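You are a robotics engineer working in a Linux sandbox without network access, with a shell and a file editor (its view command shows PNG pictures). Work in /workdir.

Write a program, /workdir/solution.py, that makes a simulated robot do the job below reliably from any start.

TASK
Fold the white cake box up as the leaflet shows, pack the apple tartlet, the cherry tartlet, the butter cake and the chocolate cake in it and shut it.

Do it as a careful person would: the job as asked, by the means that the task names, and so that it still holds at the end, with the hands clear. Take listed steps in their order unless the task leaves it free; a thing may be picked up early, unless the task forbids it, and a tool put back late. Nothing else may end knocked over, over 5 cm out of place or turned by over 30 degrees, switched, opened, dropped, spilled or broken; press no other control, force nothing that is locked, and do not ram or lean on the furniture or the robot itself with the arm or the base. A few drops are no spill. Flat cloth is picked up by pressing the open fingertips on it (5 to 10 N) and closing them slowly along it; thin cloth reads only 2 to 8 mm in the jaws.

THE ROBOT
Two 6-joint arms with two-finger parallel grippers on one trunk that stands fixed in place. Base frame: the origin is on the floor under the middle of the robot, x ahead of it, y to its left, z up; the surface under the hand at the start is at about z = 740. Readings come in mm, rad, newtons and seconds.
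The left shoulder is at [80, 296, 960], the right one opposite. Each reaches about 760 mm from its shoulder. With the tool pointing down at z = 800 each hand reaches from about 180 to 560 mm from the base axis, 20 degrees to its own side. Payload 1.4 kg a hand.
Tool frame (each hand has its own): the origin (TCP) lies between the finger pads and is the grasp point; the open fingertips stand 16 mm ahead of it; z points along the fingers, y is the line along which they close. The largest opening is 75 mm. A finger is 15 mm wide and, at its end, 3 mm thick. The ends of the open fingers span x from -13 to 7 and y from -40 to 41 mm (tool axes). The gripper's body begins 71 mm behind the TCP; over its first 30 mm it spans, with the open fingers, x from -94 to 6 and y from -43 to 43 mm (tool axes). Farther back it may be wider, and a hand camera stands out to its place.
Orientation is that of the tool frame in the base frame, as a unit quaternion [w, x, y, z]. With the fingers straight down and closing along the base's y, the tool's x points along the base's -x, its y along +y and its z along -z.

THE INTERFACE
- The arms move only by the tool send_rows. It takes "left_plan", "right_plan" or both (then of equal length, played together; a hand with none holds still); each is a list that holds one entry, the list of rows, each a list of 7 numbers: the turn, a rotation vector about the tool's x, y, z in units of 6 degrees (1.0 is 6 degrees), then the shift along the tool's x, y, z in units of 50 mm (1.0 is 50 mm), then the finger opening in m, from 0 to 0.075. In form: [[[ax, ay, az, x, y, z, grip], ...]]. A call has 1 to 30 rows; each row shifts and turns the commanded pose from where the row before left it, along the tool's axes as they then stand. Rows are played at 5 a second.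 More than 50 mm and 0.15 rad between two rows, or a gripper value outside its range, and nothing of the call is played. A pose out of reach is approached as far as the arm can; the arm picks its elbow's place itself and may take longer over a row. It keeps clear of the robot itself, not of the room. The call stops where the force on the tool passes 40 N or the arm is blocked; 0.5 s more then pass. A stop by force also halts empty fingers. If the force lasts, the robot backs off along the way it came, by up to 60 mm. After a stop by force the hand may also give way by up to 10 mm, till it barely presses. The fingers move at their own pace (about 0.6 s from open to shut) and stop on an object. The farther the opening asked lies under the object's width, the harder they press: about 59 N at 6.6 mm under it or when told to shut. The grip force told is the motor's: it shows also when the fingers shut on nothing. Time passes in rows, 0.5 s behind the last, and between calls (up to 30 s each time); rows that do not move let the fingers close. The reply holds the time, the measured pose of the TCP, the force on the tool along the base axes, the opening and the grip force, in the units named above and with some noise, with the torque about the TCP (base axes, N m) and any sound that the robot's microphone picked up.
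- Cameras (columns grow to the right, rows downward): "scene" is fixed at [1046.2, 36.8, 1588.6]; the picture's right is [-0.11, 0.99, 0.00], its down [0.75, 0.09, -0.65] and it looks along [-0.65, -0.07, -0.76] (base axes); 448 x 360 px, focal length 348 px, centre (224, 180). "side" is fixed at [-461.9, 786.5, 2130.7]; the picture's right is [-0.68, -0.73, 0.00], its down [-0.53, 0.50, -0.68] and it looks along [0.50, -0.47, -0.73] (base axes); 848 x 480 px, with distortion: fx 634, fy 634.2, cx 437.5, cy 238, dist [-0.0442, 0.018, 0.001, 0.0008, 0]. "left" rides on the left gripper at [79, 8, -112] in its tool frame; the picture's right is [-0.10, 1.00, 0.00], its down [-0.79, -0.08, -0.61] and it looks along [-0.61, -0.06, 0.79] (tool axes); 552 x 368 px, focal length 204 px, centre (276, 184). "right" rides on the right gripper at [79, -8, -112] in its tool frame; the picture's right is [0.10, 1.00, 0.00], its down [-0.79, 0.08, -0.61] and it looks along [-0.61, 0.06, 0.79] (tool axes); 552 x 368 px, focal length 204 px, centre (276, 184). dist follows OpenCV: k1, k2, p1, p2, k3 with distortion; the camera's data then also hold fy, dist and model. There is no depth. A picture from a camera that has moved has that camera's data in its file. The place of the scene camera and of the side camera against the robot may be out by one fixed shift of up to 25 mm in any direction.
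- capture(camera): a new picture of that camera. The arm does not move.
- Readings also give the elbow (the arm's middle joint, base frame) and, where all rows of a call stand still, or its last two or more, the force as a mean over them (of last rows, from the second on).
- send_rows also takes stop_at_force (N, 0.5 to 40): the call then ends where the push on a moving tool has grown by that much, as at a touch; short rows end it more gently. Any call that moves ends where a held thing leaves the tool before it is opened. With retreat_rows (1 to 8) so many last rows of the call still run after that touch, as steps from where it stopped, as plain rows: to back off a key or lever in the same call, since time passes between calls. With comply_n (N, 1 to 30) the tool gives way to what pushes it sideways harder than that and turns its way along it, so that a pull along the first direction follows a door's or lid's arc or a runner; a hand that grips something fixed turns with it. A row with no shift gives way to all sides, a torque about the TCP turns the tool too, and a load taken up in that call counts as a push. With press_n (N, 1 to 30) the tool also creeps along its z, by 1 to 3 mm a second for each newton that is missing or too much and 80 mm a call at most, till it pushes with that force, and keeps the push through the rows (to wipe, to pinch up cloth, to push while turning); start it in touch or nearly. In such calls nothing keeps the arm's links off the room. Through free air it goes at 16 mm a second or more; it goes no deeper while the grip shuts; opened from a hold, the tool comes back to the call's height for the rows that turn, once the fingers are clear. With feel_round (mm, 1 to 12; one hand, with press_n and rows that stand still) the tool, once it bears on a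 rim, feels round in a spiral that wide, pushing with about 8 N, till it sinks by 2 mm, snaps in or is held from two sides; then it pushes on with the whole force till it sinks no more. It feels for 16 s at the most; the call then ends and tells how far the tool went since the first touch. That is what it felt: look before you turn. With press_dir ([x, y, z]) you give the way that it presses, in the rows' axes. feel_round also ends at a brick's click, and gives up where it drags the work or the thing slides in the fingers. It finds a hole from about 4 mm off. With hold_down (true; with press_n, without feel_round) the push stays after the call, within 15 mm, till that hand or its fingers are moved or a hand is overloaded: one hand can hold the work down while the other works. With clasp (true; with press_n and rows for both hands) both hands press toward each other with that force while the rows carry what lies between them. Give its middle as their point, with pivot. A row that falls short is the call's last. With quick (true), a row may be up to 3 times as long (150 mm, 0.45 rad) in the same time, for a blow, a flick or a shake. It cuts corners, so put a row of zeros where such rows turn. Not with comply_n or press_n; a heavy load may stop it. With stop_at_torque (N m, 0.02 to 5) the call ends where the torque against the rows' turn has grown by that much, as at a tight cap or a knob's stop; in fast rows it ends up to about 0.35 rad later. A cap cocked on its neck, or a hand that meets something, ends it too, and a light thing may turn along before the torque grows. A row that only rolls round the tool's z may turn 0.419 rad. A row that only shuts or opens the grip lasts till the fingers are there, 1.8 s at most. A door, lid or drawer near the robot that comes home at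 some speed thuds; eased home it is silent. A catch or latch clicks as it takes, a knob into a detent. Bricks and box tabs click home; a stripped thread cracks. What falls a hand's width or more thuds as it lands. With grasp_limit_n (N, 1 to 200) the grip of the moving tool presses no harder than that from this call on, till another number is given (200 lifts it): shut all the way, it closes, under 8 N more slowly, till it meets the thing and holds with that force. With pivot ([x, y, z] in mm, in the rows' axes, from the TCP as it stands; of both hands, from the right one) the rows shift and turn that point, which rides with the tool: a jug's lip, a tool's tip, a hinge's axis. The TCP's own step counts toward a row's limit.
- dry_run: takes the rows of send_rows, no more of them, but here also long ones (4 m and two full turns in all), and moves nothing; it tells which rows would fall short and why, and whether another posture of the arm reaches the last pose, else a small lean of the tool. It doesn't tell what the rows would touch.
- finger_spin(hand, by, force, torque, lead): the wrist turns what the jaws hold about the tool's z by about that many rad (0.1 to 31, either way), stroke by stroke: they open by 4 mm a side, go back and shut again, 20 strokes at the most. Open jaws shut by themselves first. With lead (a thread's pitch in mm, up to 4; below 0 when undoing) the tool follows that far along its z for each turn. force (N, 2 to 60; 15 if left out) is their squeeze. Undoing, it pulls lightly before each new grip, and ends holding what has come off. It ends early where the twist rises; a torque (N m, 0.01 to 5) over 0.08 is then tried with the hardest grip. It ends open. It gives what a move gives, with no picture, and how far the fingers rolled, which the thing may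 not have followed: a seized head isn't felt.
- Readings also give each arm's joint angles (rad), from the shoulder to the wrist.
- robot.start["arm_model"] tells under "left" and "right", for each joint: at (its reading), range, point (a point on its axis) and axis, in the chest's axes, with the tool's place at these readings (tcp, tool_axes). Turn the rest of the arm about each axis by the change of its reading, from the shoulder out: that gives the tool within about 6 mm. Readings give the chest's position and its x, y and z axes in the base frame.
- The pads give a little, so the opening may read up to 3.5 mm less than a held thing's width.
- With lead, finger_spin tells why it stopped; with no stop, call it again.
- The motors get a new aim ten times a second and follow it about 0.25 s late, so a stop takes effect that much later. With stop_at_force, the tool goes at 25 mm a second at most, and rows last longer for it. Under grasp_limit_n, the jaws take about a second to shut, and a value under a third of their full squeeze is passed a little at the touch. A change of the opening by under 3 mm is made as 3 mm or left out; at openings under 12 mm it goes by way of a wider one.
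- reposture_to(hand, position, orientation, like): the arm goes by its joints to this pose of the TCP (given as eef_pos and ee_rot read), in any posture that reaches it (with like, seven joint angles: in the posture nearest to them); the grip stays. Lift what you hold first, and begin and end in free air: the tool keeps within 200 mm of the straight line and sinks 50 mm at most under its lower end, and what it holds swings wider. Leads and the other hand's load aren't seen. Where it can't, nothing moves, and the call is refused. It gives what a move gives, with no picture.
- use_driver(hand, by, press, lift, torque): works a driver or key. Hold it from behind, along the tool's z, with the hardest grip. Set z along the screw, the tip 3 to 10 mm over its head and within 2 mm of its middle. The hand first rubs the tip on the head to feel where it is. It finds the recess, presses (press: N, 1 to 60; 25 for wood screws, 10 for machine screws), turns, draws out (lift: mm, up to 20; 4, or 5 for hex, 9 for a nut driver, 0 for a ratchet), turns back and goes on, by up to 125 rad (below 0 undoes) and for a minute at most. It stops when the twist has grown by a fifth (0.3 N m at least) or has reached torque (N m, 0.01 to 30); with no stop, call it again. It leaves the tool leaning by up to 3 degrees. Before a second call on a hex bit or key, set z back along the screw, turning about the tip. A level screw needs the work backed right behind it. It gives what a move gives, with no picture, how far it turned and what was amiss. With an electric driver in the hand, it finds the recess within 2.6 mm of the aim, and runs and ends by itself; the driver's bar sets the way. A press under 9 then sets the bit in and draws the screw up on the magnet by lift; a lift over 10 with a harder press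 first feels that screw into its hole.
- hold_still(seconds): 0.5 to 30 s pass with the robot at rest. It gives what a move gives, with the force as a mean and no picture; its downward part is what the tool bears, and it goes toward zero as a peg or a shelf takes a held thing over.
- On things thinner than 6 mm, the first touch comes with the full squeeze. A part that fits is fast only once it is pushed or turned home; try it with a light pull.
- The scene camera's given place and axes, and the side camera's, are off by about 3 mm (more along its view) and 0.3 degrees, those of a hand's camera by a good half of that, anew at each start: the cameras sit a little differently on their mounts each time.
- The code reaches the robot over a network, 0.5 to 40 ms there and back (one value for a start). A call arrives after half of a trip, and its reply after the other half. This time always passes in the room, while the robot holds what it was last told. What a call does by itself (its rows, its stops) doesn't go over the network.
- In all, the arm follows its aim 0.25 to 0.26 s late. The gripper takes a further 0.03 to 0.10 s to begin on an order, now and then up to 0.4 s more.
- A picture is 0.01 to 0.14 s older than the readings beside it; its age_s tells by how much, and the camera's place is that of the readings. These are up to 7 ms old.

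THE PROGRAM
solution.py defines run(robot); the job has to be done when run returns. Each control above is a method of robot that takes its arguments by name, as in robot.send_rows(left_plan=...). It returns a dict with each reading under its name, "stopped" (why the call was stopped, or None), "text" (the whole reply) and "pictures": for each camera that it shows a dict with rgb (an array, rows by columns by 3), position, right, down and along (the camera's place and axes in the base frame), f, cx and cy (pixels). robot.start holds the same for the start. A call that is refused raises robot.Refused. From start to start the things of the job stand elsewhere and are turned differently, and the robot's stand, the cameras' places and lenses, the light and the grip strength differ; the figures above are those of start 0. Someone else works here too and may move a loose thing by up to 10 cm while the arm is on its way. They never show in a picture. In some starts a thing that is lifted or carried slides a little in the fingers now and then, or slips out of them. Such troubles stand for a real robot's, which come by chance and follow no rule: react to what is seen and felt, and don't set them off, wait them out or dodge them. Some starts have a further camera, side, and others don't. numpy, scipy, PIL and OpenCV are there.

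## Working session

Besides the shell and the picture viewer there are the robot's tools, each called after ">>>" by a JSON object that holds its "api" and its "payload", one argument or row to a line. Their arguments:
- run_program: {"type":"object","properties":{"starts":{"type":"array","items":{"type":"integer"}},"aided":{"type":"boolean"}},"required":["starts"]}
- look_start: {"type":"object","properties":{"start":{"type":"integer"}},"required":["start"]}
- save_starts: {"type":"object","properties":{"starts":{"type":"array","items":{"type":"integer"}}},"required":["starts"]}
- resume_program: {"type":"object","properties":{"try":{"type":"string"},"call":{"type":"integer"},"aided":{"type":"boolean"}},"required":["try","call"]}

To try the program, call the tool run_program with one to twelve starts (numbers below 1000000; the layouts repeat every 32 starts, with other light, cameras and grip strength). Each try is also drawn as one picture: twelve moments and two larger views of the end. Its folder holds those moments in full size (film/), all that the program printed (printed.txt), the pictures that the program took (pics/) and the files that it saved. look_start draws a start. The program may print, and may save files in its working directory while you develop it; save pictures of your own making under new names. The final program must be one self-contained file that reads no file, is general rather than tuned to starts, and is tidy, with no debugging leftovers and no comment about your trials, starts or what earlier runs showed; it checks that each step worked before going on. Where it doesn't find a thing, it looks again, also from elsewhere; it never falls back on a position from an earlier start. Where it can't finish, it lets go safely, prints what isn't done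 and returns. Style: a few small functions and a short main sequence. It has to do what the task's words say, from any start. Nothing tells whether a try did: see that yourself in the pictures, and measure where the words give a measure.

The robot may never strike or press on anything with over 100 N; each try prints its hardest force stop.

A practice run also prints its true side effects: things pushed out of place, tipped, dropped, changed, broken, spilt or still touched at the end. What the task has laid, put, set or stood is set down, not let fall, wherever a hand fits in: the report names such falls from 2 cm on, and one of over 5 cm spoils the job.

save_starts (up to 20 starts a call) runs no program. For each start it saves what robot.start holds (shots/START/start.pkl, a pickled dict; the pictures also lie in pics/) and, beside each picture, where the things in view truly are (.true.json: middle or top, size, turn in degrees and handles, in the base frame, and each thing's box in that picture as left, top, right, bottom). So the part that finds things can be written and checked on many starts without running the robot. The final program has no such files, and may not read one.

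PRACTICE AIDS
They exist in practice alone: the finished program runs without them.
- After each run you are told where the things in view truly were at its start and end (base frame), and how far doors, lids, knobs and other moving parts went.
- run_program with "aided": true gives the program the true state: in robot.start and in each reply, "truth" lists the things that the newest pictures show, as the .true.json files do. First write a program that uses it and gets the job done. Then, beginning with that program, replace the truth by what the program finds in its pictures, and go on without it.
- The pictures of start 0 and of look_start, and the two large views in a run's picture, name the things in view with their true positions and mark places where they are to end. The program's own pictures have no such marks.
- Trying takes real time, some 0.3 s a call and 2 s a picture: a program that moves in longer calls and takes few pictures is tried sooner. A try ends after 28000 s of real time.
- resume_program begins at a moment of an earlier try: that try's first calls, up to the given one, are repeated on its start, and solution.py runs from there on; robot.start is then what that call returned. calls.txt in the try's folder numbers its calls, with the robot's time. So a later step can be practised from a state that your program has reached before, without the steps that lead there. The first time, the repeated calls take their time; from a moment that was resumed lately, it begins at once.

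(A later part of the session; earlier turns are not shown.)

```bash
cd /workdir && cat src/h_fold.py
```

```text
# For sides and wings: the points of the edge to take, where to hold for prying and for bending, and places that suit.
FLAPS = {'side': ([(134, y) for y in (0, 30, -30, 55, -55)], [(103, y) for y in (0, -35, 35)],
                  list(itertools.product((-15, -40), (0, -45, 45))), [(400, 0, -90)]),
         'wing': ([(121.5, y) for y in (190, 176, 210)], [(99, 190), (99, 165)],
                  list(itertools.product((-15, -45), (135, 170, 205))), [(345, 0, -90)])}


CHILDREN = {side: [name for name in PANELS if PANELS[name][0] == side] for side in SIDES}


def rubbing(rig, panel, states, roll):
    """Ways for the inner face of one finger to take a point of a panel's edge along through the states."""
    hand, kind = panel.split()
    width, out = 45, np.cross(Z, PANELS[panel][2])
    frames = [panel_poses(np.eye(4), {**rig.angles, **angles})[panel] for angles in states]
    picks = np.unique(np.linspace(0, len(states) - 1, 2 + len(states) // 15).astype(int))
    scenes = {k: rig.scene([panel] if roll > 10 else PANELS, **states[k]) for k in picks}
    finger = unit(Z + np.tan(np.radians(roll)) * out)
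    along = np.array([F[:3, :3] @ out for F in frames])
    past = np.cross(finger, along) @ PANELS[panel][2]
    inward, pushes = -np.where(past[:, None] > 0, along, finger), 5 * np.cross(PANELS[panel][2], along) if roll > 10 else -7 * along
    for (cost, (x, y)), lean, flip in itertools.product(enumerate(FLAPS[kind][0]), (0, -15, 15, -30, 30, -42, 42), (1, -1)):
        R = facing(np.tan(np.radians(roll)) * Z - out, -Z, lean, flip)
        arc = np.array([apply(F, [SIGN[hand] * x, y, -SKIN]) for F in frames])
        first = min((arc[0, 2] - 5 * abs(R[2, 0])) / finger[2], 12)
        overlap = np.interp(np.maximum.accumulate(past), (0, 0.4), (first, 12 - 5 * abs(R[2, 0])))
        tips = arc + overlap[:, None] * inward
        foot, *path = (tool_at(tip, R, TIP - flip * width / 2 * Y) for tip in [[*(tips[0] + 13 * out)[:2], 5 * abs(R[2, 0])], *tips])
        stations = [(pose(14 * out + 30 * Z) @ path[0], 0, NO_PUSH), (foot, 0, -5 * Z)] + [(path[k], k, pushes[k]) for k in scenes]
        for arm in rig.arms * (rig.inland(apply(rig.box, tips[0] + 13 * out)) > 0):
            yield arm, abs(lean) / 4 + cost, [(rig.box @ T, width, scenes[k], rig.box[:3, :3] @ push) for T, k, push in stations], foot, path, out, along


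def engage(rig, option, force, down):
    """Feel for the table beside the panel's edge, and bring the fingertip against the edge. Returns its path, set to the table's height as felt."""
    arm, _, stations, foot, path, out, _ = option
    rig.travel(arm, *stations[0][:2])
    rig.look(arm)
    steer(rig, arm, [(pose(up * Z) @ foot, -press * Z) for up, press in ((18, 0), (9, 0), (4, 0), (1, 1), (0, 3), (0, 5), (0, 5))])
    felt = apply(arm.true(), TIP)[2] - apply(arm.true(arm.aim), TIP)[2]; log('   felt', felt)
    path = [pose(felt * Z) @ T for T in path]
    steer(rig, arm, [(pose(off * out) @ path[0], -inward * out - down * Z) for off, inward in (
        (12, 0), (11, 0), (7, 1), (3, 1.5), *((0, inward) for inward in np.linspace(1.5, force, 4)))]); peek(rig, 'edge', arm)
    return path


def pry(rig, panel):
    """Hold a panel down and tip the rest of the blank up by the opposite edge, so that the panel stays a little raised."""
    hand, kind = panel.split()
    s, other, (edge, spots, _, wishes) = SIGN[hand], f'{OPPOSITE[hand]} {kind}', FLAPS[kind]
    spots, raised, force = [(s * x, y) for x, y in spots], rig.angles.get(other, 0), 7 + 2 * (rig.tries % 2)
    if raised > 60:
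        return tip_up(rig, panel, 'roll', -s, [other], [(x - 16, y) for x, y in edge], spots, wishes)
    states = [{'roll': -s * by, panel: by} for by in np.r_[0:6:0.75, 6:43:2]]
    option = held_down(rig, 'pry up the ' + panel, lambda: rubbing(rig, other, states, 8), spots, 26, wishes, states, Y)
    arm, *_, out, along = option
    path = engage(rig, option, force, 3)
    steer(rig, arm, list(zip(path, 1.2 * np.cross(PANELS[panel][2], -along) - force * along))); peek(rig, 'top', arm)
    down = path[:12:-1]
    steer(rig, arm, [(T, -press * out) for T, press in zip(down, np.linspace(force - 1, 2, len(down)))]
          + [(pose(off * out + up * Z) @ path[12], NO_PUSH) for off, up in ((0, -2), (4, -2), (10, -2), (20, -2), (20, 10))])
    let_go(rig); peek(rig, 'pried', arm)
    rig.expect({panel: 5, other: raised} if raised else {panel: 5}, 5)
    inspect(rig, panel)


def bend(rig, panel):
    """Push a raised panel over with a fingertip, well past upright, and let its crease set there."""
    hand, kind = panel.split()
    (_, _, spots, wishes), now, top, force = FLAPS[kind], rig.angles[panel], 156, 4.3
    bends = np.r_[np.arange(now, 40, 2.5), np.arange(top, max(40, now), -4)[::-1]]
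    option = held_down(rig, 'bend the ' + panel, lambda: rubbing(rig, panel, [{panel: a} for a in bends], 25), [(SIGN[hand] * x, y) for x, y in spots], 26, wishes, crease=Y)
    arm, *_, out, along = option
    normal = np.cross(PANELS[panel][2], along)
    ways = normal * np.interp(bends, (65, 90), (1, 1.33))[:, None] - along * np.interp(bends, (9, 65), (1.5, 0))[:, None]
    taut = np.interp(bends, (now, 1 + abs(now) / KEEPS), (np.interp(now, (15, 40), (1, 0.2)), 1))
    path = engage(rig, option, np.interp(now, (10, 30, 50), (5.5, 2.5, 1)), np.interp(now, (8, 14), (2, 0)))
    cuts = np.unique(np.r_[0, np.searchsorted(bends, (60, 90, 115, 133)), len(bends)])
    pull = 0
    for start, end in zip(cuts, cuts[1:]):
        # At the end a side's ears come up against the flat walls. That takes more force, but too much would bend them outward.
        jammed = kind == 'side' and end == len(bends)
        force = 6.4 if jammed else force
        for k in (start, end - 1, end - 1):
            steer(rig, arm, list(zip(path[k:end], (force * taut[:, None] * ways + pull * along)[k:end])))
            lag, deep = (arm.lag(rig.box[:3, :3] @ way[end - 1]) for way in (normal, along)); log('   at', bends[end - 1], 'force', force, 'deep', deep, 'lag', lag)
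            # A fingertip that has slid toward the crease has too little leverage, and is drawn back out.
            pull = np.clip(deep - 1.5, 0, 2.5) * (bends[end - 1] < 100)
            force = max(force + 0.6 * lag, 4.3 if bends[end - 1] < 110 else 3.8)
            if lag < 1.5 or jammed:
                break
    peek(rig, f'bent {force:.1f}', arm)
    rig.wait(6)
    rest = KEEPS * top
    back = np.flatnonzero(bends > rest - 8)[::-2]
    steer(rig, arm, [(path[k], force * ways[k] * max(0, bends[k] - rest) / (top - rest)) for k in back]
          + [(pose(off * out + up * Z) @ path[back[-1]], NO_PUSH) for off, up in ((6, 4), (12, 15), (15, 30), (15, 45))])
    let_go(rig); peek(rig, 'set', arm)
    rig.expect({panel: 85 if kind == 'side' else rest, **dict.fromkeys(CHILDREN.get(panel, ()), -6)}, 8)
    inspect(rig, panel, *CHILDREN.get(panel, ()))


def tuck(rig, ear):
    """Pinch an ear and twist it in, well past square, and let its crease set there."""
    side, s = PANELS[ear][0], SIGN[ear.split()[0]]
    upright = min(rig.angles[side], 90)
    spots = list(itertools.product((0, -60 * s), (-150, -100, -45, 0, 45, 100, 150, 200)))
    now, leans = {**rig.angles, side: min(rig.angles[side], 86)}, [a + b for a in (-90, 90) for b in (0, -10, 10, -20, 20, -30, 30)]
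    ways = lambda: ((arm, cost + (156 - top) / 2, *rest) for top in (156, 151, 105)[:2 + (now[ear] < -5)] for ahead in (10, 30, 50)
                    for arm, cost, *rest in pinching(rig, ear, [(112, 102), (109, 115)], leans, sweep({**now, ear: now[ear] + ahead}, {ear: top})))
    grasp = held_down(rig, 'fold the ' + ear, ways, spots, 14, [(390, 0, -105), (340, 0, -10)])
    arm, first, top = grasp[0], grasp[5][0][ear], grasp[5][-1][ear]
    pinch(rig, grasp)
    follow(rig, grasp, {ear: top}); peek(rig, 'bent', arm)
    rig.wait(6)
    follow(rig, grasp, {ear: max(KEEPS * top, first)})
    release(rig, arm, STRADDLE + max(0, first - KEEPS * top))
    let_go(rig); peek(rig, 'folded', arm)
    rig.expect({ear: KEEPS * top, side: upright}, 2)
    rig.look(arm, (2, 1))


def tip_up(rig, panel, tilt, sense, handles, grips, spots, wishes):
    """Hold a panel down at one of the spots and tip the box up by one of the upright handles, so that the panel stays raised."""
    tipped = lambda by: {tilt: sense * by, panel: by}
    states = sweep({**rig.angles, panel: 0}, tipped(46))
    ways = lambda: (way for handle in handles for way in pinching(rig, handle, grips, range(-50, 51, 10), states, states[0]))
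    grasp = held_down(rig, 'tip the box onto the ' + panel, ways, spots, 20, wishes, states)
    arm = grasp[0]
    rig.expect({panel: 0}, 2)
    pinch(rig, grasp)
    follow(rig, grasp, tipped(46), push=3 * Z); peek(rig, 'tipped', arm)
    rig.wait(4)
    follow(rig, grasp, tipped(27), push=Z)
    let_go(rig)
    follow(rig, grasp, {tilt: 0})
    release(rig, arm); peek(rig, 'down', arm)
    rig.expect({panel: 18}, 8)
    inspect(rig, panel)


def tip_forward(rig, front):
    tip_up(rig, front, 'pitch', 1, SIDES, [(110, y) for y in (20, 45, 58)], [(x, -108) for x in (0, -35, 35, -68, 68)], [(480, 0, -70), (420, 0, -50), (400, 0, -25)])


CHAIN = 'front', 'top', 'inner'


def rolling(state, x, R, flip):
    """The back of one finger behind the inner wall's edge, while the other opens to come down outside: pose, push, opening."""
    F, total = panel_poses(np.eye(4), state)['inner'], sum(state.values())
    roll, width = turn(X, np.interp(state['front'], (45, 90), (6, 0))), np.interp(total, (110, 145), (12, 48))
    finger = roll @ unit([0, 0.21, 1])
    inward = F[:3, 1] if np.cross(finger, F[:3, 1])[0] > 0 else -finger
    tip = apply(F, [x, -174.5 if x else -171.5, -SKIN]) + ((17 if x else 14) - 5 * abs(R[2, 0])) * inward
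    force = np.interp(total, (45, 103, 115, 190, 195), (2.6, 2.2, 4.6, 5.4, 7))
    return tool_at(tip, roll @ R, TIP + flip * (width / 2 + 2) * Y), force * (F[:3, 2] + np.interp(total, (55, 85), (1, 0)) * F[:3, 1]), width


def straddling(state, x, R, flip):
    """For a wall that has been rolled over before, one finger behind it and the other tilted up to come down on the inner wall: pose, push, opening."""
    tip, width, tilt = apply(panel_poses(np.eye(4), state)['front'], [x, -113, -SKIN]), state['width'], state['tilt']
    return tool_at(tip, turn(X, tilt) @ R, TIP - flip * width / 2 * Y), 4 * Y - np.interp(tilt, (0, 25), (8, 0)) * Z, width


def closing(rig):
    """Ways to take the front wall over the ears, and then to stand astride it on the floor."""
    now = {name: rig.angles.get(name, 0) for name in CHAIN}
    bent = lambda *least: {name: max(now[name], a) for name, a in zip(CHAIN, least)}
    if now['top'] + now['inner'] < 68:
        hand, states = rolling, sweep(now, bent(min(now['front'] + 18, 90), 7, 6), bent(90, 7, 6), bent(90, 90, 10), bent(90, 90, 25), step=3.5)
    else:
        hand, states = straddling, sweep({**now, 'tilt': 40, 'width': 75}, bent(90), {'width': 52}, {**bent(90, 90, 25), 'tilt': 0, 'width': 40}, step=3.5)
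    scenes = {k: rig.scene(('floor', *CHAIN), **states[k]) for k in np.linspace(0, len(states) - 1, 7).astype(int)}
    for x, lean, flip in itertools.product((0, 45, -45), (0, -15, 15, -30, 30), (1, -1)):
        R = facing(Y, -Z, lean, flip)
        rows = [(T, min(1, k / 5) * push, width) for k, state in enumerate(states) for T, push, width in [hand(state, x, R, flip)]]
        home = tool_at([x, -70.5, 3.5 + 5 * abs(R[2, 0])], R)
        stations = [(pose([0, -14, up]) @ rows[0][0], 0) for up in (42, 0)] + [(rows[k][0], k) for k in scenes] + [(home, len(rows) - 1)]
        for arm in rig.arms:
            yield arm, abs(lean) / 4, [(rig.box @ T, rows[k][2], scenes[k], rig.box[:3, :3] @ rows[k][1]) for T, k in stations], rows, home


def roll_over(rig):
    """Push the front wall up and the inner wall over the ears. Returns the arm, and its pose for standing astride them."""
    spots = list(itertools.product((-40, -20, 0, 20, 40), (20, 42)))
    arm, _, stations, rows, home = held_down(rig, 'roll the front wall over', lambda: closing(rig), spots, 17, [(400, -30, -35), (400, 0, -25)], crease=X)
    rig.travel(arm, *stations[0][:2])
    rig.look(arm); peek(rig, 'behind', arm)
    steer(rig, arm, [(pose([0, y, z]) @ rows[0][0], *rows[0][1:]) for y, z in ((-14, 27), (-14, 12), (-14, 0), (-10, 0), (-5, 0))] + rows); peek(rig, 'rolled', arm)
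    rig.expect(dict(zip(CHAIN, (55, 50, 30))), 8)
    return arm, home


def squeeze(rig, arm, home):
    """Slide one finger down the inner wall to the floor, and shut both fingers on the double wall.
    A wall that sticks on the ears would give way to a hard push with a snap, so then the fingers draw it on by shutting halfway."""
    height, force = lambda q: (inv(rig.box) @ arm.true(q) - home)[2, 3], 9
    astride = lambda up, push, width: (pose([0, max(width - 10, 0) / 2, up]) @ home, [0, 2, -push], width)
    while force < 16:
        top, low = height(arm.aim), max(min(height(arm.aim), height(arm.q)) - 12, 0)
        steer(rig, arm, [astride(up, force, 36) for up in (top, *np.linspace(top, low, 5))]); peek(rig, f'down {height(arm.q):.1f}', arm)
        if height(arm.q) < 8:
            steer(rig, arm, [astride(0, 3, 36)] + [astride(0, 1, width) for width in (32, 28, 24, 20, 16, 12, 8, 4, 0, 0, 0)]); peek(rig, 'squeezed', arm)
            if 5 < arm.width < 11:
                return rig.expect(dict.fromkeys(CHAIN, 90), 1)
            force += 3
        elif height(arm.q) > low + 6:
            steer(rig, arm, [astride(low, force, width) for width in (32, 30, 28, 26, 24, 22, 20, 18, 16)]); peek(rig, f'drawn {height(arm.q):.1f}', arm)
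            steer(rig, arm, [astride(height(arm.q) + 3, push, width) for push, width in ((6, 16), (3, 16), (2, 22), (2, 29), (2, 36), (4, 36), (6, 36))])
            force += 1.5
    raise Trouble('the inner wall does not go down')


def seat(rig, arm, home):
    """Grip the double wall lightly and push down, so that one finger drags the inner wall along, till both tabs have clicked."""
    force = min(24, arm.strength(arm.aim, -Z))
    for up in (8, 8, 12, 8, 12, 8):
        T = pose(up * Z) @ home
        if rig.clicks < 2:
            steer(rig, arm, [(T, NO_PUSH, 13)] * 3, grasp_limit_n=FULL)
            steer(rig, arm, [(T, -part * force * Z, 0) for part in (0, 0, 0, 0, 0, 0, 0.2, 0.4, 0.6, 0.8, 0.9, 1, 1, 1, 0.7, 0.4, 0.2, 0, 0)], grasp_limit_n=12); peek(rig, 'seated', arm)
    steer(rig, arm, [(pose(up * Z) @ home, NO_PUSH, w) for up, w in ((8, 13), (8, 18), (10, 24), (25, 24), (40, 24), (55, 24), (68, 24))], grasp_limit_n=FULL); peek(rig, f'standing {rig.clicks}', arm)


def topping(rig, y, force, parts):
    """Ways to set the shut fingertips crosswise on top of the box, at y in its frame."""
    scene = rig.scene(parts)
    for arm, x, lean, flip in itertools.product(rig.arms, (0, 35, -35), range(-30, 31, 10), (1, -1)):
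        T = tool_at([x, y, 50], turn(Y, lean) @ facing(X, -Z, 0, flip))
        able = min(force, arm.strength(arm.joints(rig.box @ T), -Z))
        yield arm, abs(lean) / 3 + abs(x) / 10 + force - able, [(rig.box @ pose(up * Z) @ T, 0, scene) for up in (55, 0)], T, able


def press_home(rig, what, y, force, parts):
    arm, _, stations, T, force = arrange(rig, f'press the {what} home', lambda least: first(rig.ranked(topping(rig, y, force, parts), least=least)), [(400, -30, -45)])
    rig.make_room(rig.other(arm))
    rig.travel(arm, *stations[0][:2])
    rig.look(arm)
    steer(rig, arm, [(pose(up * Z) @ T, NO_PUSH) for up in (43, 31, 20, 12, 6, 2)] + [(T, -part * force * Z) for part in (0.1, 0.25, 0.45, 0.65, 0.85, 1)]); peek(rig, 'pressed', arm)
    rig.wait(6)
    steer(rig, arm, [(pose(up * Z) @ T, -part * force * Z) for up, part in ((0, 0.6), (0, 0.3), (0, 0), (15, 0), (35, 0), (55, 0))]); peek(rig, f'locked {rig.clicks}', arm)
    return arm


def close_front(rig, tabs):
    """Make the front wall double, with both its tabs clicked into their slots."""
    if rig.clicks < 2:
        arm, home = roll_over(rig)
        squeeze(rig, arm, home)
        let_go(rig)
        with contextlib.suppress(Trouble):
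            rig.park(rig.other(arm))
        seat(rig, arm, home)
        if rig.clicks < 2:
            survey(rig, CHAIN)
            if sum(rig.angles[name] for name in CHAIN) < 245:
                raise Trouble('the front wall has sprung open')
        else:
            rig.look(arm, (4, 2))
    rig.expect(dict.fromkeys(CHAIN, 90), 1)
    rig.look(press_home(rig, tabs, -68, 30, DOUBLE), (2, 1))
    rig.angles[tabs] = rig.clicks
    if rig.clicks >= 2:
        for name in (*DOUBLE, *SIDES):
            rig.angles[name] = 90
            rig.doubt.pop(name, None)


def braced(rig, holds, state):
    """The holds, checked also against where the other hand takes the box."""
    scene = rig.scene(DOUBLE, **state)
    return [(arm, cost, stations + [(*stations[2][:2], scene)], *rest) for arm, cost, stations, *rest in holds]


def fold_flap(rig, flap):
    """One hand tips the box by its front wall so that the other can take the flap by one end, stand the lid up with it, and fold it.
    The wings give way to the fingers then."""
    tipped = {**rig.angles, 'pitch': 26}
    states = sweep(tipped, {'pitch': 0, 'back': 50}, {'back': 90}, {'back': 55}, {flap: 114, **dict.fromkeys(WINGS, 125)})
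    ways = lambda: (way for s in (1, -1) for way in pinching(rig, flap, [(-s * 56, 285)], s * np.arange(40, 111, 10), states, tipped, 60))
    holds = lambda _: braced(rig, pinching(rig, 'front', [(x, 95, 3.5) for x in (0, 55, -55)], range(-45, 46, 15), sweep(rig.angles, tipped)), {'back': 90, 'lid': 10})
    grasp, hold = arrange(rig, 'fold the flap', lambda least: best_pair(rig, ways(), holds, least), [(390, 0, -75), (400, 0, -45), (400, 0, -15)], states)
    arm = grasp[0]
    rig.make_room(arm)
    pinch(rig, hold)
    follow(rig, hold, {'pitch': 28}, push=-1.5 * Z); peek(rig, 'tipped', hold[0])
    carried(rig, hold); log('   carried', rig.place, rig.angles['pitch'])
    pinch(rig, grasp, look=False)
    follow(rig, grasp, {'pitch': 0, 'back': 50}, {'back': 92}, push=2, helper=hold); peek(rig, 'upright', arm)
    rig.wait(6)
    follow(rig, grasp, {'back': 55}, helper=hold)
    follow(rig, grasp, {flap: 114}, push=-1.2); peek(rig, 'bent', arm)
    rig.wait(4)
    follow(rig, grasp, {flap: 65})
    release(rig, arm); peek(rig, 'free', arm)
    carried(rig, hold)
    release(rig, hold[0])
    rig.expect({'back': 40}, 8)
    survey(rig, ['back', flap])
```

```bash
cd /workdir && cat src/i_pack.py src/j_shut.py src/k_main.py src/dbg.py dev/main.py tools/b2.sh
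```

```text
BERTHS = [(-35, 31, 21), (35, 31, 21), (-35, -28, 21), (35, -28, 21)]
CAKE = np.array([(17 * np.cos(a), 17 * np.sin(a), -9) for a in np.radians(range(0, 360, 60))])


def packed(rig):
    """The tops of the cakes that are in the box, in its frame, and of those still to be set. Till all are in, one that is off its berth has to move first."""
    tops = np.array(spot_cakes(rig))
    local = apply(inv(rig.box), tops)
    inside = np.all(np.abs(local[:, :2]) < (78, 62), 1)
    done = inside if inside.all() else cdist(local, BERTHS).min(1) < 16
    return list(local[done]), [*tops[inside & ~done], *tops[~inside]]


def cake_blocks(tops):
    return [block(on_table(*top[:2], yaw), (-24, -14, 0), (24, 14, top[2] - TABLE)) for top in tops for yaw in (0, 60, 120)]


def gripping(arm, top, lean, width, scene, press=0):
    """Ways for the fingers to stand on either side of a cake, leaned that much about the line along which they close."""
    for yaw in range(-105, 106, 15):
        T = tool_at(top - (15 - lean / 12) * Z, arm.leaning(top, lean, yaw, yaw), TIP + (lean / 4.5 - 5) * X)
        yield arm, abs(yaw) / 40, [(pose(up * Z) @ T, width, scene, -press * (up == 0) * Z) for up in (TABLE + 78 - top[2], 25, 0)], top


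def packing(rig, inside, outside, least):
    """For each cake outside: what stands round it, the way to take it, and the way to set it in the box with the same lean."""
    inside, scene, boards, plans = [apply(rig.box, top) for top in inside], rig.scene(['floor']), rig.low, []
    for k, top in enumerate(outside):
        rig.low, ways = cake_blocks(inside + outside[k + 1:]), []
        berths = [berth for berth in apply(rig.box, BERTHS) if all(np.linalg.norm((berth - other)[:2]) > 42 for other in inside)]
        for arm, lean in itertools.product(rig.arms, (0, 10, 20, 28, 35, 42)):
            for score, take in rig.ranked(gripping(arm, top, lean, 75, scene, 10))[:1]:
                sets = ((arm, cost + n / 2, *rest) for n, berth in enumerate(berths) for _, cost, *rest in gripping(arm, berth, lean, 60, scene))
                ways += [(min(score, 12) + 2 * other - lean / 10, take, put) for other, put in rig.ranked(sets, least=least)[:1]]
        if ways:
            plans.append((rig.low, *max(ways, key=lambda way: way[0])[1:]))
            inside.append(plans[-1][2][3])
    rig.low = boards
    return len(plans) == len(outside) and plans


def cake_near(view, top):
    seen = min((seen for *_, seen in view.cakes(top)), key=lambda seen: np.linalg.norm(seen - top), default=top + 99); log('  cake off', seen - top)
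    if np.linalg.norm(seen - top) > 28:
        raise Trouble('a cake is not where it was')
    return seen


def take(rig, option):
    """Come over a cake, look where it is, feel how high it stands, grip it lightly and lift it."""
    arm, _, ((above, *_), _, (T, *_)), top = option
    rig.make_room(rig.other(arm))
    rig.travel(arm, above, 75)
    rig.go(arm, pose(32 * Z) @ T, step=10)
    view = rig.snap(arm); note_cake(rig, view, top)
    seen, presses = cake_near(view, top), np.r_[np.zeros(9), 2, 4, 6, 7, 7]
    rig.move(arm, [pose(seen - top + up * Z) @ T for up in (32, 32, 32, 26, 20, 14, 9, 5, 1, -2, -3, -3, -3, -3)], push=np.outer(presses, -Z))
    fingers = arm.balls(arm.q, arm.width)[0]
    seen = cake_near(view, np.r_[seen[:2], np.min(fingers[:, 2] - fingers[:, 3]) + CAKE_HEIGHT]); log('  felt top', seen[2] - top[2])
    T = pose(seen - top + Z) @ T
    for _ in range(3):
        rig.move(arm, [pose(up * Z) @ T for up in (0, 2, 4, 2, 0, 0)], 75); peek(rig, 'round', arm)
        rig.move(arm, [T] * 8, 0, grasp_limit_n=LIGHT); peek(rig, 'gripped', arm)
        if arm.width < 48:  # Any wider, the fingers barely touch.
            break
    if not 38 < arm.width < 56:
        raise Trouble('missed a cake')
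    arm.load, arm.source = np.c_[apply(inv(T), seen + CAKE), np.full(len(CAKE), 9)], T
    rig.go(arm, pose((seen - top) * (1, 1, 0)) @ above, step=8); peek(rig, 'lifted', arm)


def carry(rig, arm, T):
    """Take a cake straight across if that way is free."""
    way = arm.joints(np.array(line(arm.true(arm.aim), T, 20)))
    if rig.margin(arm, way, arm.width, rig.scene(), rig.body(rig.other(arm))).min() > 0:
        rig.go(arm, T, step=20)
    else:
        rig.travel(arm, T)


def set_down(rig, arm, T):
    rig.move(arm, [pose(up * Z) @ T for up in (54, 47, 40, 33, 26, 19, 12, 7, 3, 1, 0, -1)]); peek(rig, 'set', arm)
    arm.load = NO_LOAD
    rig.move(arm, [T] * 3 + line(T, pose(60 * Z) @ T, 8), 60); peek(rig, 'left', arm)


def pack(rig, _):
    """Set each cake that is still outside on a free part of the box's floor, and count them again."""
    inside, outside = packed(rig)
    plans = arrange(rig, 'pack the cakes', lambda least: packing(rig, inside, outside, least), [(390, 0, -75), (400, 0, -15)])
    box, boards = rig.box, rig.low
    for rig.low, grasp, (arm, _, stations, berth) in plans:
        log('plan pack', arm.name, grasp[3].round(), apply(inv(box), berth).round(), 'lean', np.degrees(np.arccos(-stations[0][0][2, 2])))
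        take(rig, grasp)
        carry(rig, arm, rig.box @ inv(box) @ stations[0][0])
        rig.look(arm); peek(rig, 'over', arm)
        set_down(rig, arm, rig.box @ inv(box) @ stations[-1][0]); log('   cakes', true_cakes(rig))
    rig.low = boards
    rig.angles['cakes'] = len(packed(rig)[0])


LID = 'back', 'lid', 'flap', 'right wing', 'left wing', 'right back ear', 'left back ear'
BEAK = turn(X, 45) @ np.c_[Y, X, -Z]
CUP, POKE = 50, 27  # How far from their creases the lid and the flap are pushed.
CAUGHT = 85.5  # With the lid's edge below this height, the flap reaches behind the front wall.
AJAR, FED = {'back': 90, 'lid': 58}, ({'back': 86, 'lid': 66, 'flap': 104}, {'lid': 83})


def cupping(state, lean, flip, spare=0):
    """The open hand with one fingertip on the lid and, once that is well over, the other behind the back wall: pose, opening, lever."""
    F = panel_poses(np.eye(4), state)['lid']
    over, angle = np.interp(state['back'] + state['lid'], (95, 130), (0, 1)), np.radians(max(state['lid'], 55))
    lever, span = 118 + over * (CUP - 118), (CUP * np.sin(angle) + 2, CUP * np.cos(angle) + 15)
    R = turn(X, -np.degrees(np.arctan2(span[1], span[0] + over * spare))) @ facing(Y, -Z, lean, flip)
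    width = min(np.hypot(*span) + spare, 75)
    return tool_at(apply(F, [0, 120.7 + lever, -SKIN - 5 * abs(R[2, 0])]), R, TIP - flip * width / 2 * Y), width, lever


def shutting(rig, lids, flaps):
    """Ways to bring the lid over and down."""
    states = lids + flaps[::3]
    scenes = {k: rig.scene(LID, **states[k]) for k in np.linspace(0, len(states) - 1, 8).astype(int)}
    for arm, lean, flip in itertools.product(rig.arms, (0, -12, 12, -24, 24), (1, -1)):
        stations = [(*cupping(states[k], lean, flip, 28 * (k < len(lids)))[:2], scenes[k]) for k in scenes]
        stations = [(pose([0, 30, up]) @ stations[0][0], *stations[0][1:]) for up in (45, 0)] + stations
        yield arm, abs(lean) / 3, [(rig.box @ T, *rest) for T, *rest in stations], (lean, flip)


def poking(state, rest):
    """The shut fingers, set steeper than they rest, with their foremost corner against the flap."""
    F = panel_poses(np.eye(4), state)['flap']
    return tool_at(apply(F, [0, 259 + POKE, -SKIN]), rest[:3, :3] @ turn(Y, -20), [6, 0, 16])


def tucking(rig, lids, flaps):
    """Ways for the shut fingers to lie on the front wall while the lid comes over, and then to push the flap in."""
    scenes = [rig.scene(DOUBLE, **state) for state in lids[::5]]
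    for arm, swivel in itertools.product(rig.arms, (0, 10, -10, 20, -20)):
        T = tool_at([0, -70.5, 48], turn(Z, swivel) @ BEAK, [-10, 0, 10])
        stations = [(pose([0, -20, 40]) @ T, scenes[0])] + [(pose(6 * Z) @ T, scene) for scene in scenes]
        stations += [(pose([0, -20, 45]) @ poking(flaps[0], T), scenes[-1])]
        stations += [(poking(state, T), rig.scene(('lid', 'flap', *DOUBLE), **state)) for state in flaps[::5]]
        yield arm, abs(swivel) / 4, [(rig.box @ T, 0, scene) for T, scene in stations], T


def bring_over(rig, arm, style, lids):
    """Push the back wall up and the lid over, with as much force as the fingertip turns out to need, and set the other behind the wall."""
    start, more = cupping(lids[0], *style, 28)[0], 0
    steer(rig, arm, [(pose([0, y, z]) @ start, NO_PUSH, 75) for y, z in ((30, 30), (30, 15), (30, 0), (20, 0), (10, 0))])
    for part in [*np.array_split(lids, 4), lids[-1:]]:
        rows = []
        for state in part:
            T, width, lever = cupping(state, *style, 28)
            normal = panel_poses(np.eye(4), state)['lid'][:3, 2]
            moment = 200 * min(1, 0.2 + (state['back'] + state['lid'] - lids[0]['back'] - lids[0]['lid']) / 40)
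            rows.append((T, (moment / (lever + 47 * (state['back'] < 90)) + more) * normal, width))
        steer(rig, arm, rows)
        more = np.clip(more + 0.6 * arm.lag(rig.box[:3, :3] @ normal), -2, 3); log('   more', more)
    peek(rig, 'over', arm)
    steer(rig, arm, [(T, rows[-1][1], width) for T, width, _ in (cupping(state, *style, spare) for spare in (20, 13, 8, 4, 0, 0))])
    rig.angles = state; peek(rig, 'cupped', arm)


def rim_height(rig, arm):
    """Look how the lid stands, and tell how high its front edge is."""
    rig.search(arm, ['lid', 'flap'], [])
    return apply(panel_poses(np.eye(4), rig.angles)['lid'], 259 * Y)[2]


def feed_in(rig, arm, style, helper, rest):
    """One hand pushes the flap in while the other lowers the lid; both learn the forces that keep them on their ways.
    Tells whether the flap has got behind the front wall."""
    square_to = lambda panel, state: panel_poses(np.eye(4), state)[panel][:3, 2]
    rig.travel(helper, rig.box @ pose([0, -20, 45]) @ poking({**rig.angles, **AJAR}, rest))
    for _ in range(2):
        T, width, _ = cupping(AJAR, *style)
        rig.go(arm, rig.box @ T, width, rig.box[:3, :3] @ (2 * square_to('lid', AJAR)), step=4)
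        rig.angles = {**rig.angles, **AJAR}
        rim_height(rig, helper)
    seen, B, heavier, more = rig.angles, rig.box[:3, :3], np.zeros(3), np.zeros(3)
    ahead, slack, states = np.clip(AJAR['lid'] - seen['lid'], -6, 6), arm.lag(B @ square_to('lid', seen)), sweep(seen, *FED, step=2)
    steer(rig, helper, [(pose([0, -by, 2.5 * by]) @ poking(seen, rest), NO_PUSH) for by in (14, 10, 7, 4, 2)]); peek(rig, f'touch {slack:.1f}', helper)

    def rows(state, fade=1, off=0, up=0):
        poke = 160 / POKE * (state['flap'] - seen['flap']) / (max(105, seen['flap'] / KEEPS) - seen['flap']) * square_to('flap', state) + more
        push = np.interp(state['flap'] + state['lid'], (160, 180), (2, 4)) * square_to('lid', state) + heavier
        T, width, _ = cupping({'back': 90, 'lid': state['back'] + state['lid'] - 90 + ahead}, *style)
        return ((rig.box @ T, width, B @ [0, min(push[1], -0.7 * fade * poke[1]), push[2]]),
                (rig.box @ pose([0, -off, up]) @ poking(state, rest), 0, fade * B @ poke))

    def play(steps):
        rig.together({hand: tuple(zip(*column)) for hand, column in zip((arm, helper), zip(*steps))})

    rim = np.inf
    for n, part in enumerate(np.array_split(states, 12) + [states[-1:] * 2] * 4):
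        play([rows(state) for state in part])
        rig.angles, down = part[-1], square_to('lid', part[-1]); peek(rig, f'flap {more} {heavier} {brief({k: part[-1][k] for k in LID[:3]}).replace("=", ":")}', helper)
        if n >= 11:
            before, rim = rim, rim_height(rig, helper); log('   rim', rim)
            # The fingers may come to lie on the front wall and keep the lid from sinking further.
            if rim < 79 or before - 1 < rim < CAUGHT:
                break
        heavier += 0.5 * (arm.lag(B @ down) - slack) * down
        more += [0, *(0.5 * helper.lag(B @ way) for way in (Y, Z))] if n < 11 else [0, 0.7, -0.7]
    up = max(0, apply(helper.true(), TIP)[2] - apply(helper.true(helper.aim), TIP)[2])
    play([rows(states[-1], fade, off, up) for fade, off in ((0.6, 0), (0.3, 2), (0, 5), (0, 12), (0, 20), (0, 30))]); peek(rig, 'out', helper)
    return min(rim, rim_height(rig, helper)) < CAUGHT and (rig.angles['flap'] > 68 or rig.doubt['flap'] > 5)


def close_lid(rig):
    """Bring the lid over while the box is held by its front wall, feed the flap in and press the lid home."""
    lids = sweep({'lid': 0, **rig.angles}, {'back': 90, 'lid': max(8, rig.angles.get('lid', 0))}, AJAR, step=4)
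    flaps = sweep(lids[-1], *FED, step=3)
    plan = lambda least: best_pair(rig, shutting(rig, lids, flaps), lambda _: tucking(rig, lids, flaps), least)
    (arm, _, stations, style), (helper, _, posts, rest) = arrange(rig, 'shut the lid', plan, [(390, 0, 0), (460, 0, 0)])
    rig.make_room(arm)
    rig.travel(helper, *posts[0][:2])
    rig.look(helper)
    steer(rig, helper, [(pose(up * Z) @ rest, NO_PUSH) for up in (30, 20, 12, 6, 2)] + [(rest, -force * Z) for force in (2, 5, 8, 10)]); peek(rig, 'holding', helper)
    rig.travel(arm, *stations[0][:2])
    bring_over(rig, arm, style, lids)
    steer(rig, helper, [(rest, -5 * Z)] + [(pose([0, y, z]) @ rest, NO_PUSH) for y, z in ((0, 0), (0, 5), (-15, 8), (-30, 8), (-45, 8))])
    if not any(feed_in(rig, arm, style, helper, rest) for _ in range(3)):
        raise Trouble('the flap does not go in')
    T = pose([0, 16, 2]) @ rest
    rig.go(helper, rig.box @ pose([0, -45, 45]) @ T)
    steer(rig, helper, [(pose([0, y, z]) @ T, -force * Z) for y, z, force in (
        (-20, 45, 0), (0, 45, 0), (0, 35, 0), (0, 26, 1), (0, 18, 3), (0, 10, 4), (0, 4, 5), (0, 0, 7), (0, 0, 12))]); peek(rig, 'home', helper)
    rig.go(arm, backed(arm.true(arm.aim), 50), 75)
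    rig.wait(8)
    steer(rig, helper, [(pose(z * Z) @ T, -force * Z) for z, force in ((0, 8), (0, 4), (0, 0), (5, 0), (15, 0), (30, 0), (50, 0))]); peek(rig, 'shut', helper)


def shut(rig, lid):
    """Shut the box and look at it. A lid whose flap is already in only needs pressing."""
    if rig.angles.get('back', 0) + rig.angles.get(lid, 0) < 158:
        close_lid(rig)
    else:
        press_home(rig, lid, -45, 12, LID + DOUBLE)
    rig.angles.update(back=88, lid=93, flap=86)
    survey(rig, LID[:3])


RAISED, UPRIGHT = 5.5, 76
# The steps in the leaflet's order: what to do, to which part, and how far that part has got when it is done.
STEPS = [*((pry, side, RAISED) for side in SIDES), *((bend, side, UPRIGHT) for side in SIDES),
         *((tuck, f'{hand} {end} ear', UPRIGHT) for hand in SIGN for end in ('front', 'back')),
         (tip_forward, 'front', 12), (close_front, 'tabs', 2),
         *((pry, wing, RAISED) for wing in WINGS), *((bend, wing, UPRIGHT) for wing in WINGS),
         (fold_flap, 'flap', 20), (pack, 'cakes', 4), (shut, 'lid', 172)]
LOOSE = {**{side: [side, *ears] for side, ears in CHILDREN.items()}, 'tabs': CHAIN, 'flap': LID[:3], 'cakes': (), 'lid': LID[:3]}


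def withdraw(rig):
    """Let go of everything without harm; a cake goes back where it came from. A hand that the other one hinders gets a second turn."""
    turns = sorted(rig.arms, key=lambda arm: arm is rig.holder)
    for arm in turns:
        try:
            if len(arm.load):
                carry(rig, arm, pose(54 * Z) @ arm.source)
                set_down(rig, arm, arm.source)
            elif arm.true()[2, 3] < TABLE + 170:
                shut_on_nothing = arm.width < 1
                release(rig, arm, min(75, arm.width + 24))
                rig.move(arm, [arm.true(arm.aim)] * 3, arm.grip if shut_on_nothing else 75)
        except Trouble:
            turns += [arm] * (len(turns) < 3)
    rig.holder, rig.lost, rig.angles = None, True, {name: a for name, a in rig.angles.items() if name not in MOVES}


def undone(rig, step):
    _, part, enough = step
    return rig.angles.get(part, 0) + rig.angles.get('back', 0) * (part == 'lid') < enough


def achieve(rig, step):
    """Try a step till it has worked, and tell whether it has. After trouble everything is looked at afresh,
    and an earlier step on the same panels that turns out to be undone is done again first."""
    before = STEPS[:STEPS.index(step)]
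    loose, others = (list(LOOSE.get(part, [part])) for _, part, _ in (step, *(before or [step])[-1:]))
    for rig.tries in range(7):
        try:
            if rig.lost:
                survey(rig, loose + [name for name in others if rig.tries > 2 and name not in loose])
            if undone(rig, step):
                action, part, _ = next((first for first in before if first[1] in loose and undone(rig, first)), step)
                log('STEP', action.__name__, part, rig.reply.get('t', '')); save(rig, f'{rig.robot.calls:03d}')
                action(rig, part)
            if not undone(rig, step):
                return True
            log('TROUBLE', 'only', rig.angles.get(step[1], 0))
        except Trouble as trouble:
            log('TROUBLE', trouble)
            withdraw(rig)
    return False


def work(rig, steps):
    left = list(itertools.dropwhile(lambda step: achieve(rig, step), steps))
    with contextlib.suppress(Trouble):
        rig.clear()
    for action, part, _ in left:
        print('Not done:', action.__name__.replace('_', ' '), part)


def run(robot):
    work(Rig(robot), STEPS)
import pickle
np.set_printoptions(precision=1, suppress=True, linewidth=190)
def log(*a):
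    print(*[round(float(v), 1) if isinstance(v, (float, np.floating)) else v for v in a], file=open('log.txt', 'a'))
NAMES = {'front wall': 'front', 'wall top': 'top', 'inner wall': 'inner', 'back wall': 'back', 'lid flap': 'flap', 'right lid wing': 'right wing', 'left lid wing': 'left wing'}
def true_angles(tr):
    return {NAMES.get(t['name'][15:], t['name'][15:]): t['now'] for t in tr or [] if 'now' in t}
def true_box(tr):
    for t in tr or []:
        if t['name'] == 'white cake box': return np.array([*t['centre'], t['yaw'], t['tilt']])
def short(k): return ''.join(w[0] for w in k.split()) + ('' if ' ' in k else k[1:3])
def brief(a):
    return ' '.join(short(k) + f'={v:.1f}' for k, v in sorted(a.items()) if abs(v) > 1.6)
def record(rig, view, C, S, free, fit):
    n = rig.robot.calls
    pickle.dump(dict(pic=view.pic, C=C, S=S, free=free, angles=dict(rig.angles), truth=rig.truth, place=rig.place.copy(), pose=view.pose), open(f'look{n:03d}.pkl', 'wb'))
    ta = true_angles(rig.truth)
    log(f'  look{n}', *getattr(view, 'stats', ()), *((fit[0], ' '.join(f"{short(k)}:{fit[2][k]:.0f}~{fit[3][k]:.0f}/{ta.get(k, 0):.0f}" for k in free if free[k] > 2.4 or abs(fit[2][k] - ta.get(k, fit[2][k])) > 4), 'BELIED' * int(view.belies(nudge(C, fit[0]), fit[2]))) if fit else ['none']))
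def truth_now(rig, cam):
    rig.truth = rig.robot.capture(camera=cam).get('truth')
def peek(rig, tag, arm, cam=None):
    truth_now(rig, cam or arm.name); B = inv(rig.box)
    a, c = apply(B @ arm.true(), TIP), apply(B @ arm.true(arm.aim), TIP)
    log(f' {rig.robot.calls}', tag, 'off', a - c, np.degrees(rotvec((B @ arm.true())[:3, :3] @ (B @ arm.true(arm.aim))[:3, :3].T)), 'F', B[:3, :3] @ arm.force, 'w', arm.width, rig.reply[arm.name + '_grip_force'], 'oF', B[:3, :3] @ rig.other(arm).force,
        '|', true_box(rig.truth), brief(true_angles(rig.truth)), *rig.robot.heard); rig.robot.heard.clear()
def save(rig, name):
    d = {k: v for k, v in rig.__dict__.items() if k not in ('robot', 'reply', 'view', 'last', 'eyes')}
    d['arms'] = [a.__dict__ for a in rig.arms]; d['holder'] = rig.holder and rig.holder.name
    d['calls'] = rig.robot.calls
    pickle.dump(d, open(name + '.pkl', 'wb'))
    log('SAVED', name, 'at call', rig.robot.calls)
class Count:
    def __init__(self, robot, n=0):
        self.r, self.calls, self.start, self.Refused = robot, n, robot.start, robot.Refused
        self.heard = []
    def __getattr__(self, k):
        def f(**kw):
            self.calls += 1
            r = getattr(self.r, k)(**kw)
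            self.heard += [f'{key}={v}' for key, v in r.items() if not key.startswith(('left', 'right', 'chest')) and key not in ('t', 'text', 'pictures', 'truth', 'stops so far', 'stopped') and v and not key.startswith('stopped')]
            return r
        return f
def load(robot, f):
    d = pickle.load(open('/workdir/runs/' + f + '.pkl', 'rb'))
    rig = Rig.__new__(Rig)
    rig.__dict__.update(d)
    rig.robot = robot and Count(robot, d['calls'])
    rig.arms = []
    for a in d['arms']:
        arm = Arm.__new__(Arm); arm.load = NO_LOAD; arm.__dict__.update(a); rig.arms.append(arm)
    rig.holder = {a.name: a for a in rig.arms}.get(d['holder'])
    rig.__dict__.setdefault('tall', []); rig.__dict__.setdefault('low', list(d.get('things', {}).values())); rig.__dict__.setdefault('table', None)
    for k, v in dict(doubt={}, tries=0, lost=False).items(): rig.__dict__.setdefault(k, v)
    start = pickle.load(open('/workdir/shots/0/start.pkl', 'rb')); rig.eyes = {}
    for arm in rig.arms:
        arm.__dict__.setdefault('beyond', arm.aim); rig.eyes[arm] = rig.view(Arm(start, arm.name), start)
    rig.reply = robot and robot.start; rig.__dict__.setdefault('force', 0)
    return rig
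def true_things(rig, start):
    import json, glob
    th = {t['name']: t for f in glob.glob(f'/workdir/shots/{start % 32}/pics/*.true.json') for t in json.load(open(f))['things']}
    rig.place = np.array([*th['white cake box']['centre'][:2], th['white cake box']['yaw']])
    for pair in (('apple tartlet', 'cherry tartlet'), ('butter cake', 'chocolate cake')):
        a, b = (np.array(th[n]['centre'][:2]) for n in pair)
        rig.low.append(block(on_table(*(a + b) / 2, np.degrees(np.arctan2(*(b - a)[::-1]))), (-88, -48, 0), (88, 48, 28)))
def cheat(rig, cam='scene'):
    truth_now(rig, cam); a = true_angles(rig.truth); rig.angles.update(a); log('  cheat', true_box(rig.truth), brief(a))

def begin(robot):
    """A rig placed by the true positions of the layout that the start's truth matches."""
    import json, glob
    rig = Rig(Count(robot))
    tb = true_box(robot.start['truth'])
    def dist(n):
        for f in glob.glob(f'/workdir/shots/{n}/pics/*.true.json'):
            b = true_box(json.load(open(f))['things'])
            if b is not None: return np.abs(b - tb).sum()
    rig.layout = min(range(32), key=dist)
    true_things(rig, rig.layout)
    return rig
def why(rig, option, others=()):
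    arm, out = option[0], {}
    for i, (T, width, scene, *_) in enumerate(option[2]):
        q = arm.joints(T); fingers, hand, links, hull = arm.balls(q, width, T); body = np.r_[hand, links]; things = [*STAND, *rig.tall, *rig.low]
        sl = np.degrees(np.r_[np.minimum(q - arm.range[:, 0], arm.range[:, 1] - q), q[2] - 0.45])
        parts = {f'J{sl.argmin() + 1}': 2.5 * sl.min(), 'body-things': room(body, [TOP, *things]) - 5, 'body-box': room(body, scene[0]) - 5, 'fing-things': room(fingers, things) - 3, 'fing-box': 4 * room(fingers, scene[1]),
                 'fing-table': 4 * (min(fingers[:, 2] - fingers[:, 3]) - TABLE + 7), 'self': apart(body[:len(HAND)], body[len(HAND) + 4:]) + 10, 'stand': room(hull, STAND) - 10}
        if len(others): parts.update({'other': apart(hull, others) - 15})
        for k, v in parts.items():
            if v < out.get(k, (20,))[0]: out[k] = round(v), i
    return out
def whynot(rig, options, others=(), n=6):
    rows = [(o, why(rig, o, others)) for o in options]
    rows.sort(key=lambda r: -min([v[0] for v in r[1].values()], default=20))
    for o, w in rows[:n]: print(o[0].name, round(o[1], 1), w)
    return [r[0] for r in rows]
def note_views(rig, views):
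    pickle.dump(dict(views=[(v.pic, v.pose) for v in views], place=rig.place, angles=rig.angles), open(f'views{rig.robot.calls:03d}.pkl', 'wb'))
    log('survey', rig.place, true_box(rig.truth), 'low', len(rig.low), 'tall', len(rig.tall))
def true_cakes(rig):
    B = inv(on_table(*true_box(rig.truth)[[0, 1, 3]])) if true_box(rig.truth) is not None else np.eye(4)
    return [(t['name'][:4], apply(B, t['centre']).round(), t.get('tilt')) for t in rig.truth or [] if t['name'].endswith(('tartlet', 'cake'))]
def note_cake(rig, view, top):
    pickle.dump(dict(pic=view.pic, pose=view.pose, truth=rig.truth, top=top), open(f'cake{rig.robot.calls:03d}.pkl', 'wb'))

def harmless(f):
    def g(*a, **k):
        try: return f(*a, **k)
        except Exception as e: log('DEBUG ERROR', f.__name__, repr(e))
    return g
record, peek, save, note_views, true_cakes, note_cake = map(harmless, (record, peek, save, note_views, true_cakes, note_cake))
def run(robot):
    work(Rig(Count(robot)), STEPS)
#!/bin/bash
cd /workdir; cat src/[a-k]_*.py src/dbg.py "$@" > solution.py; python3 -c "import solution"
```

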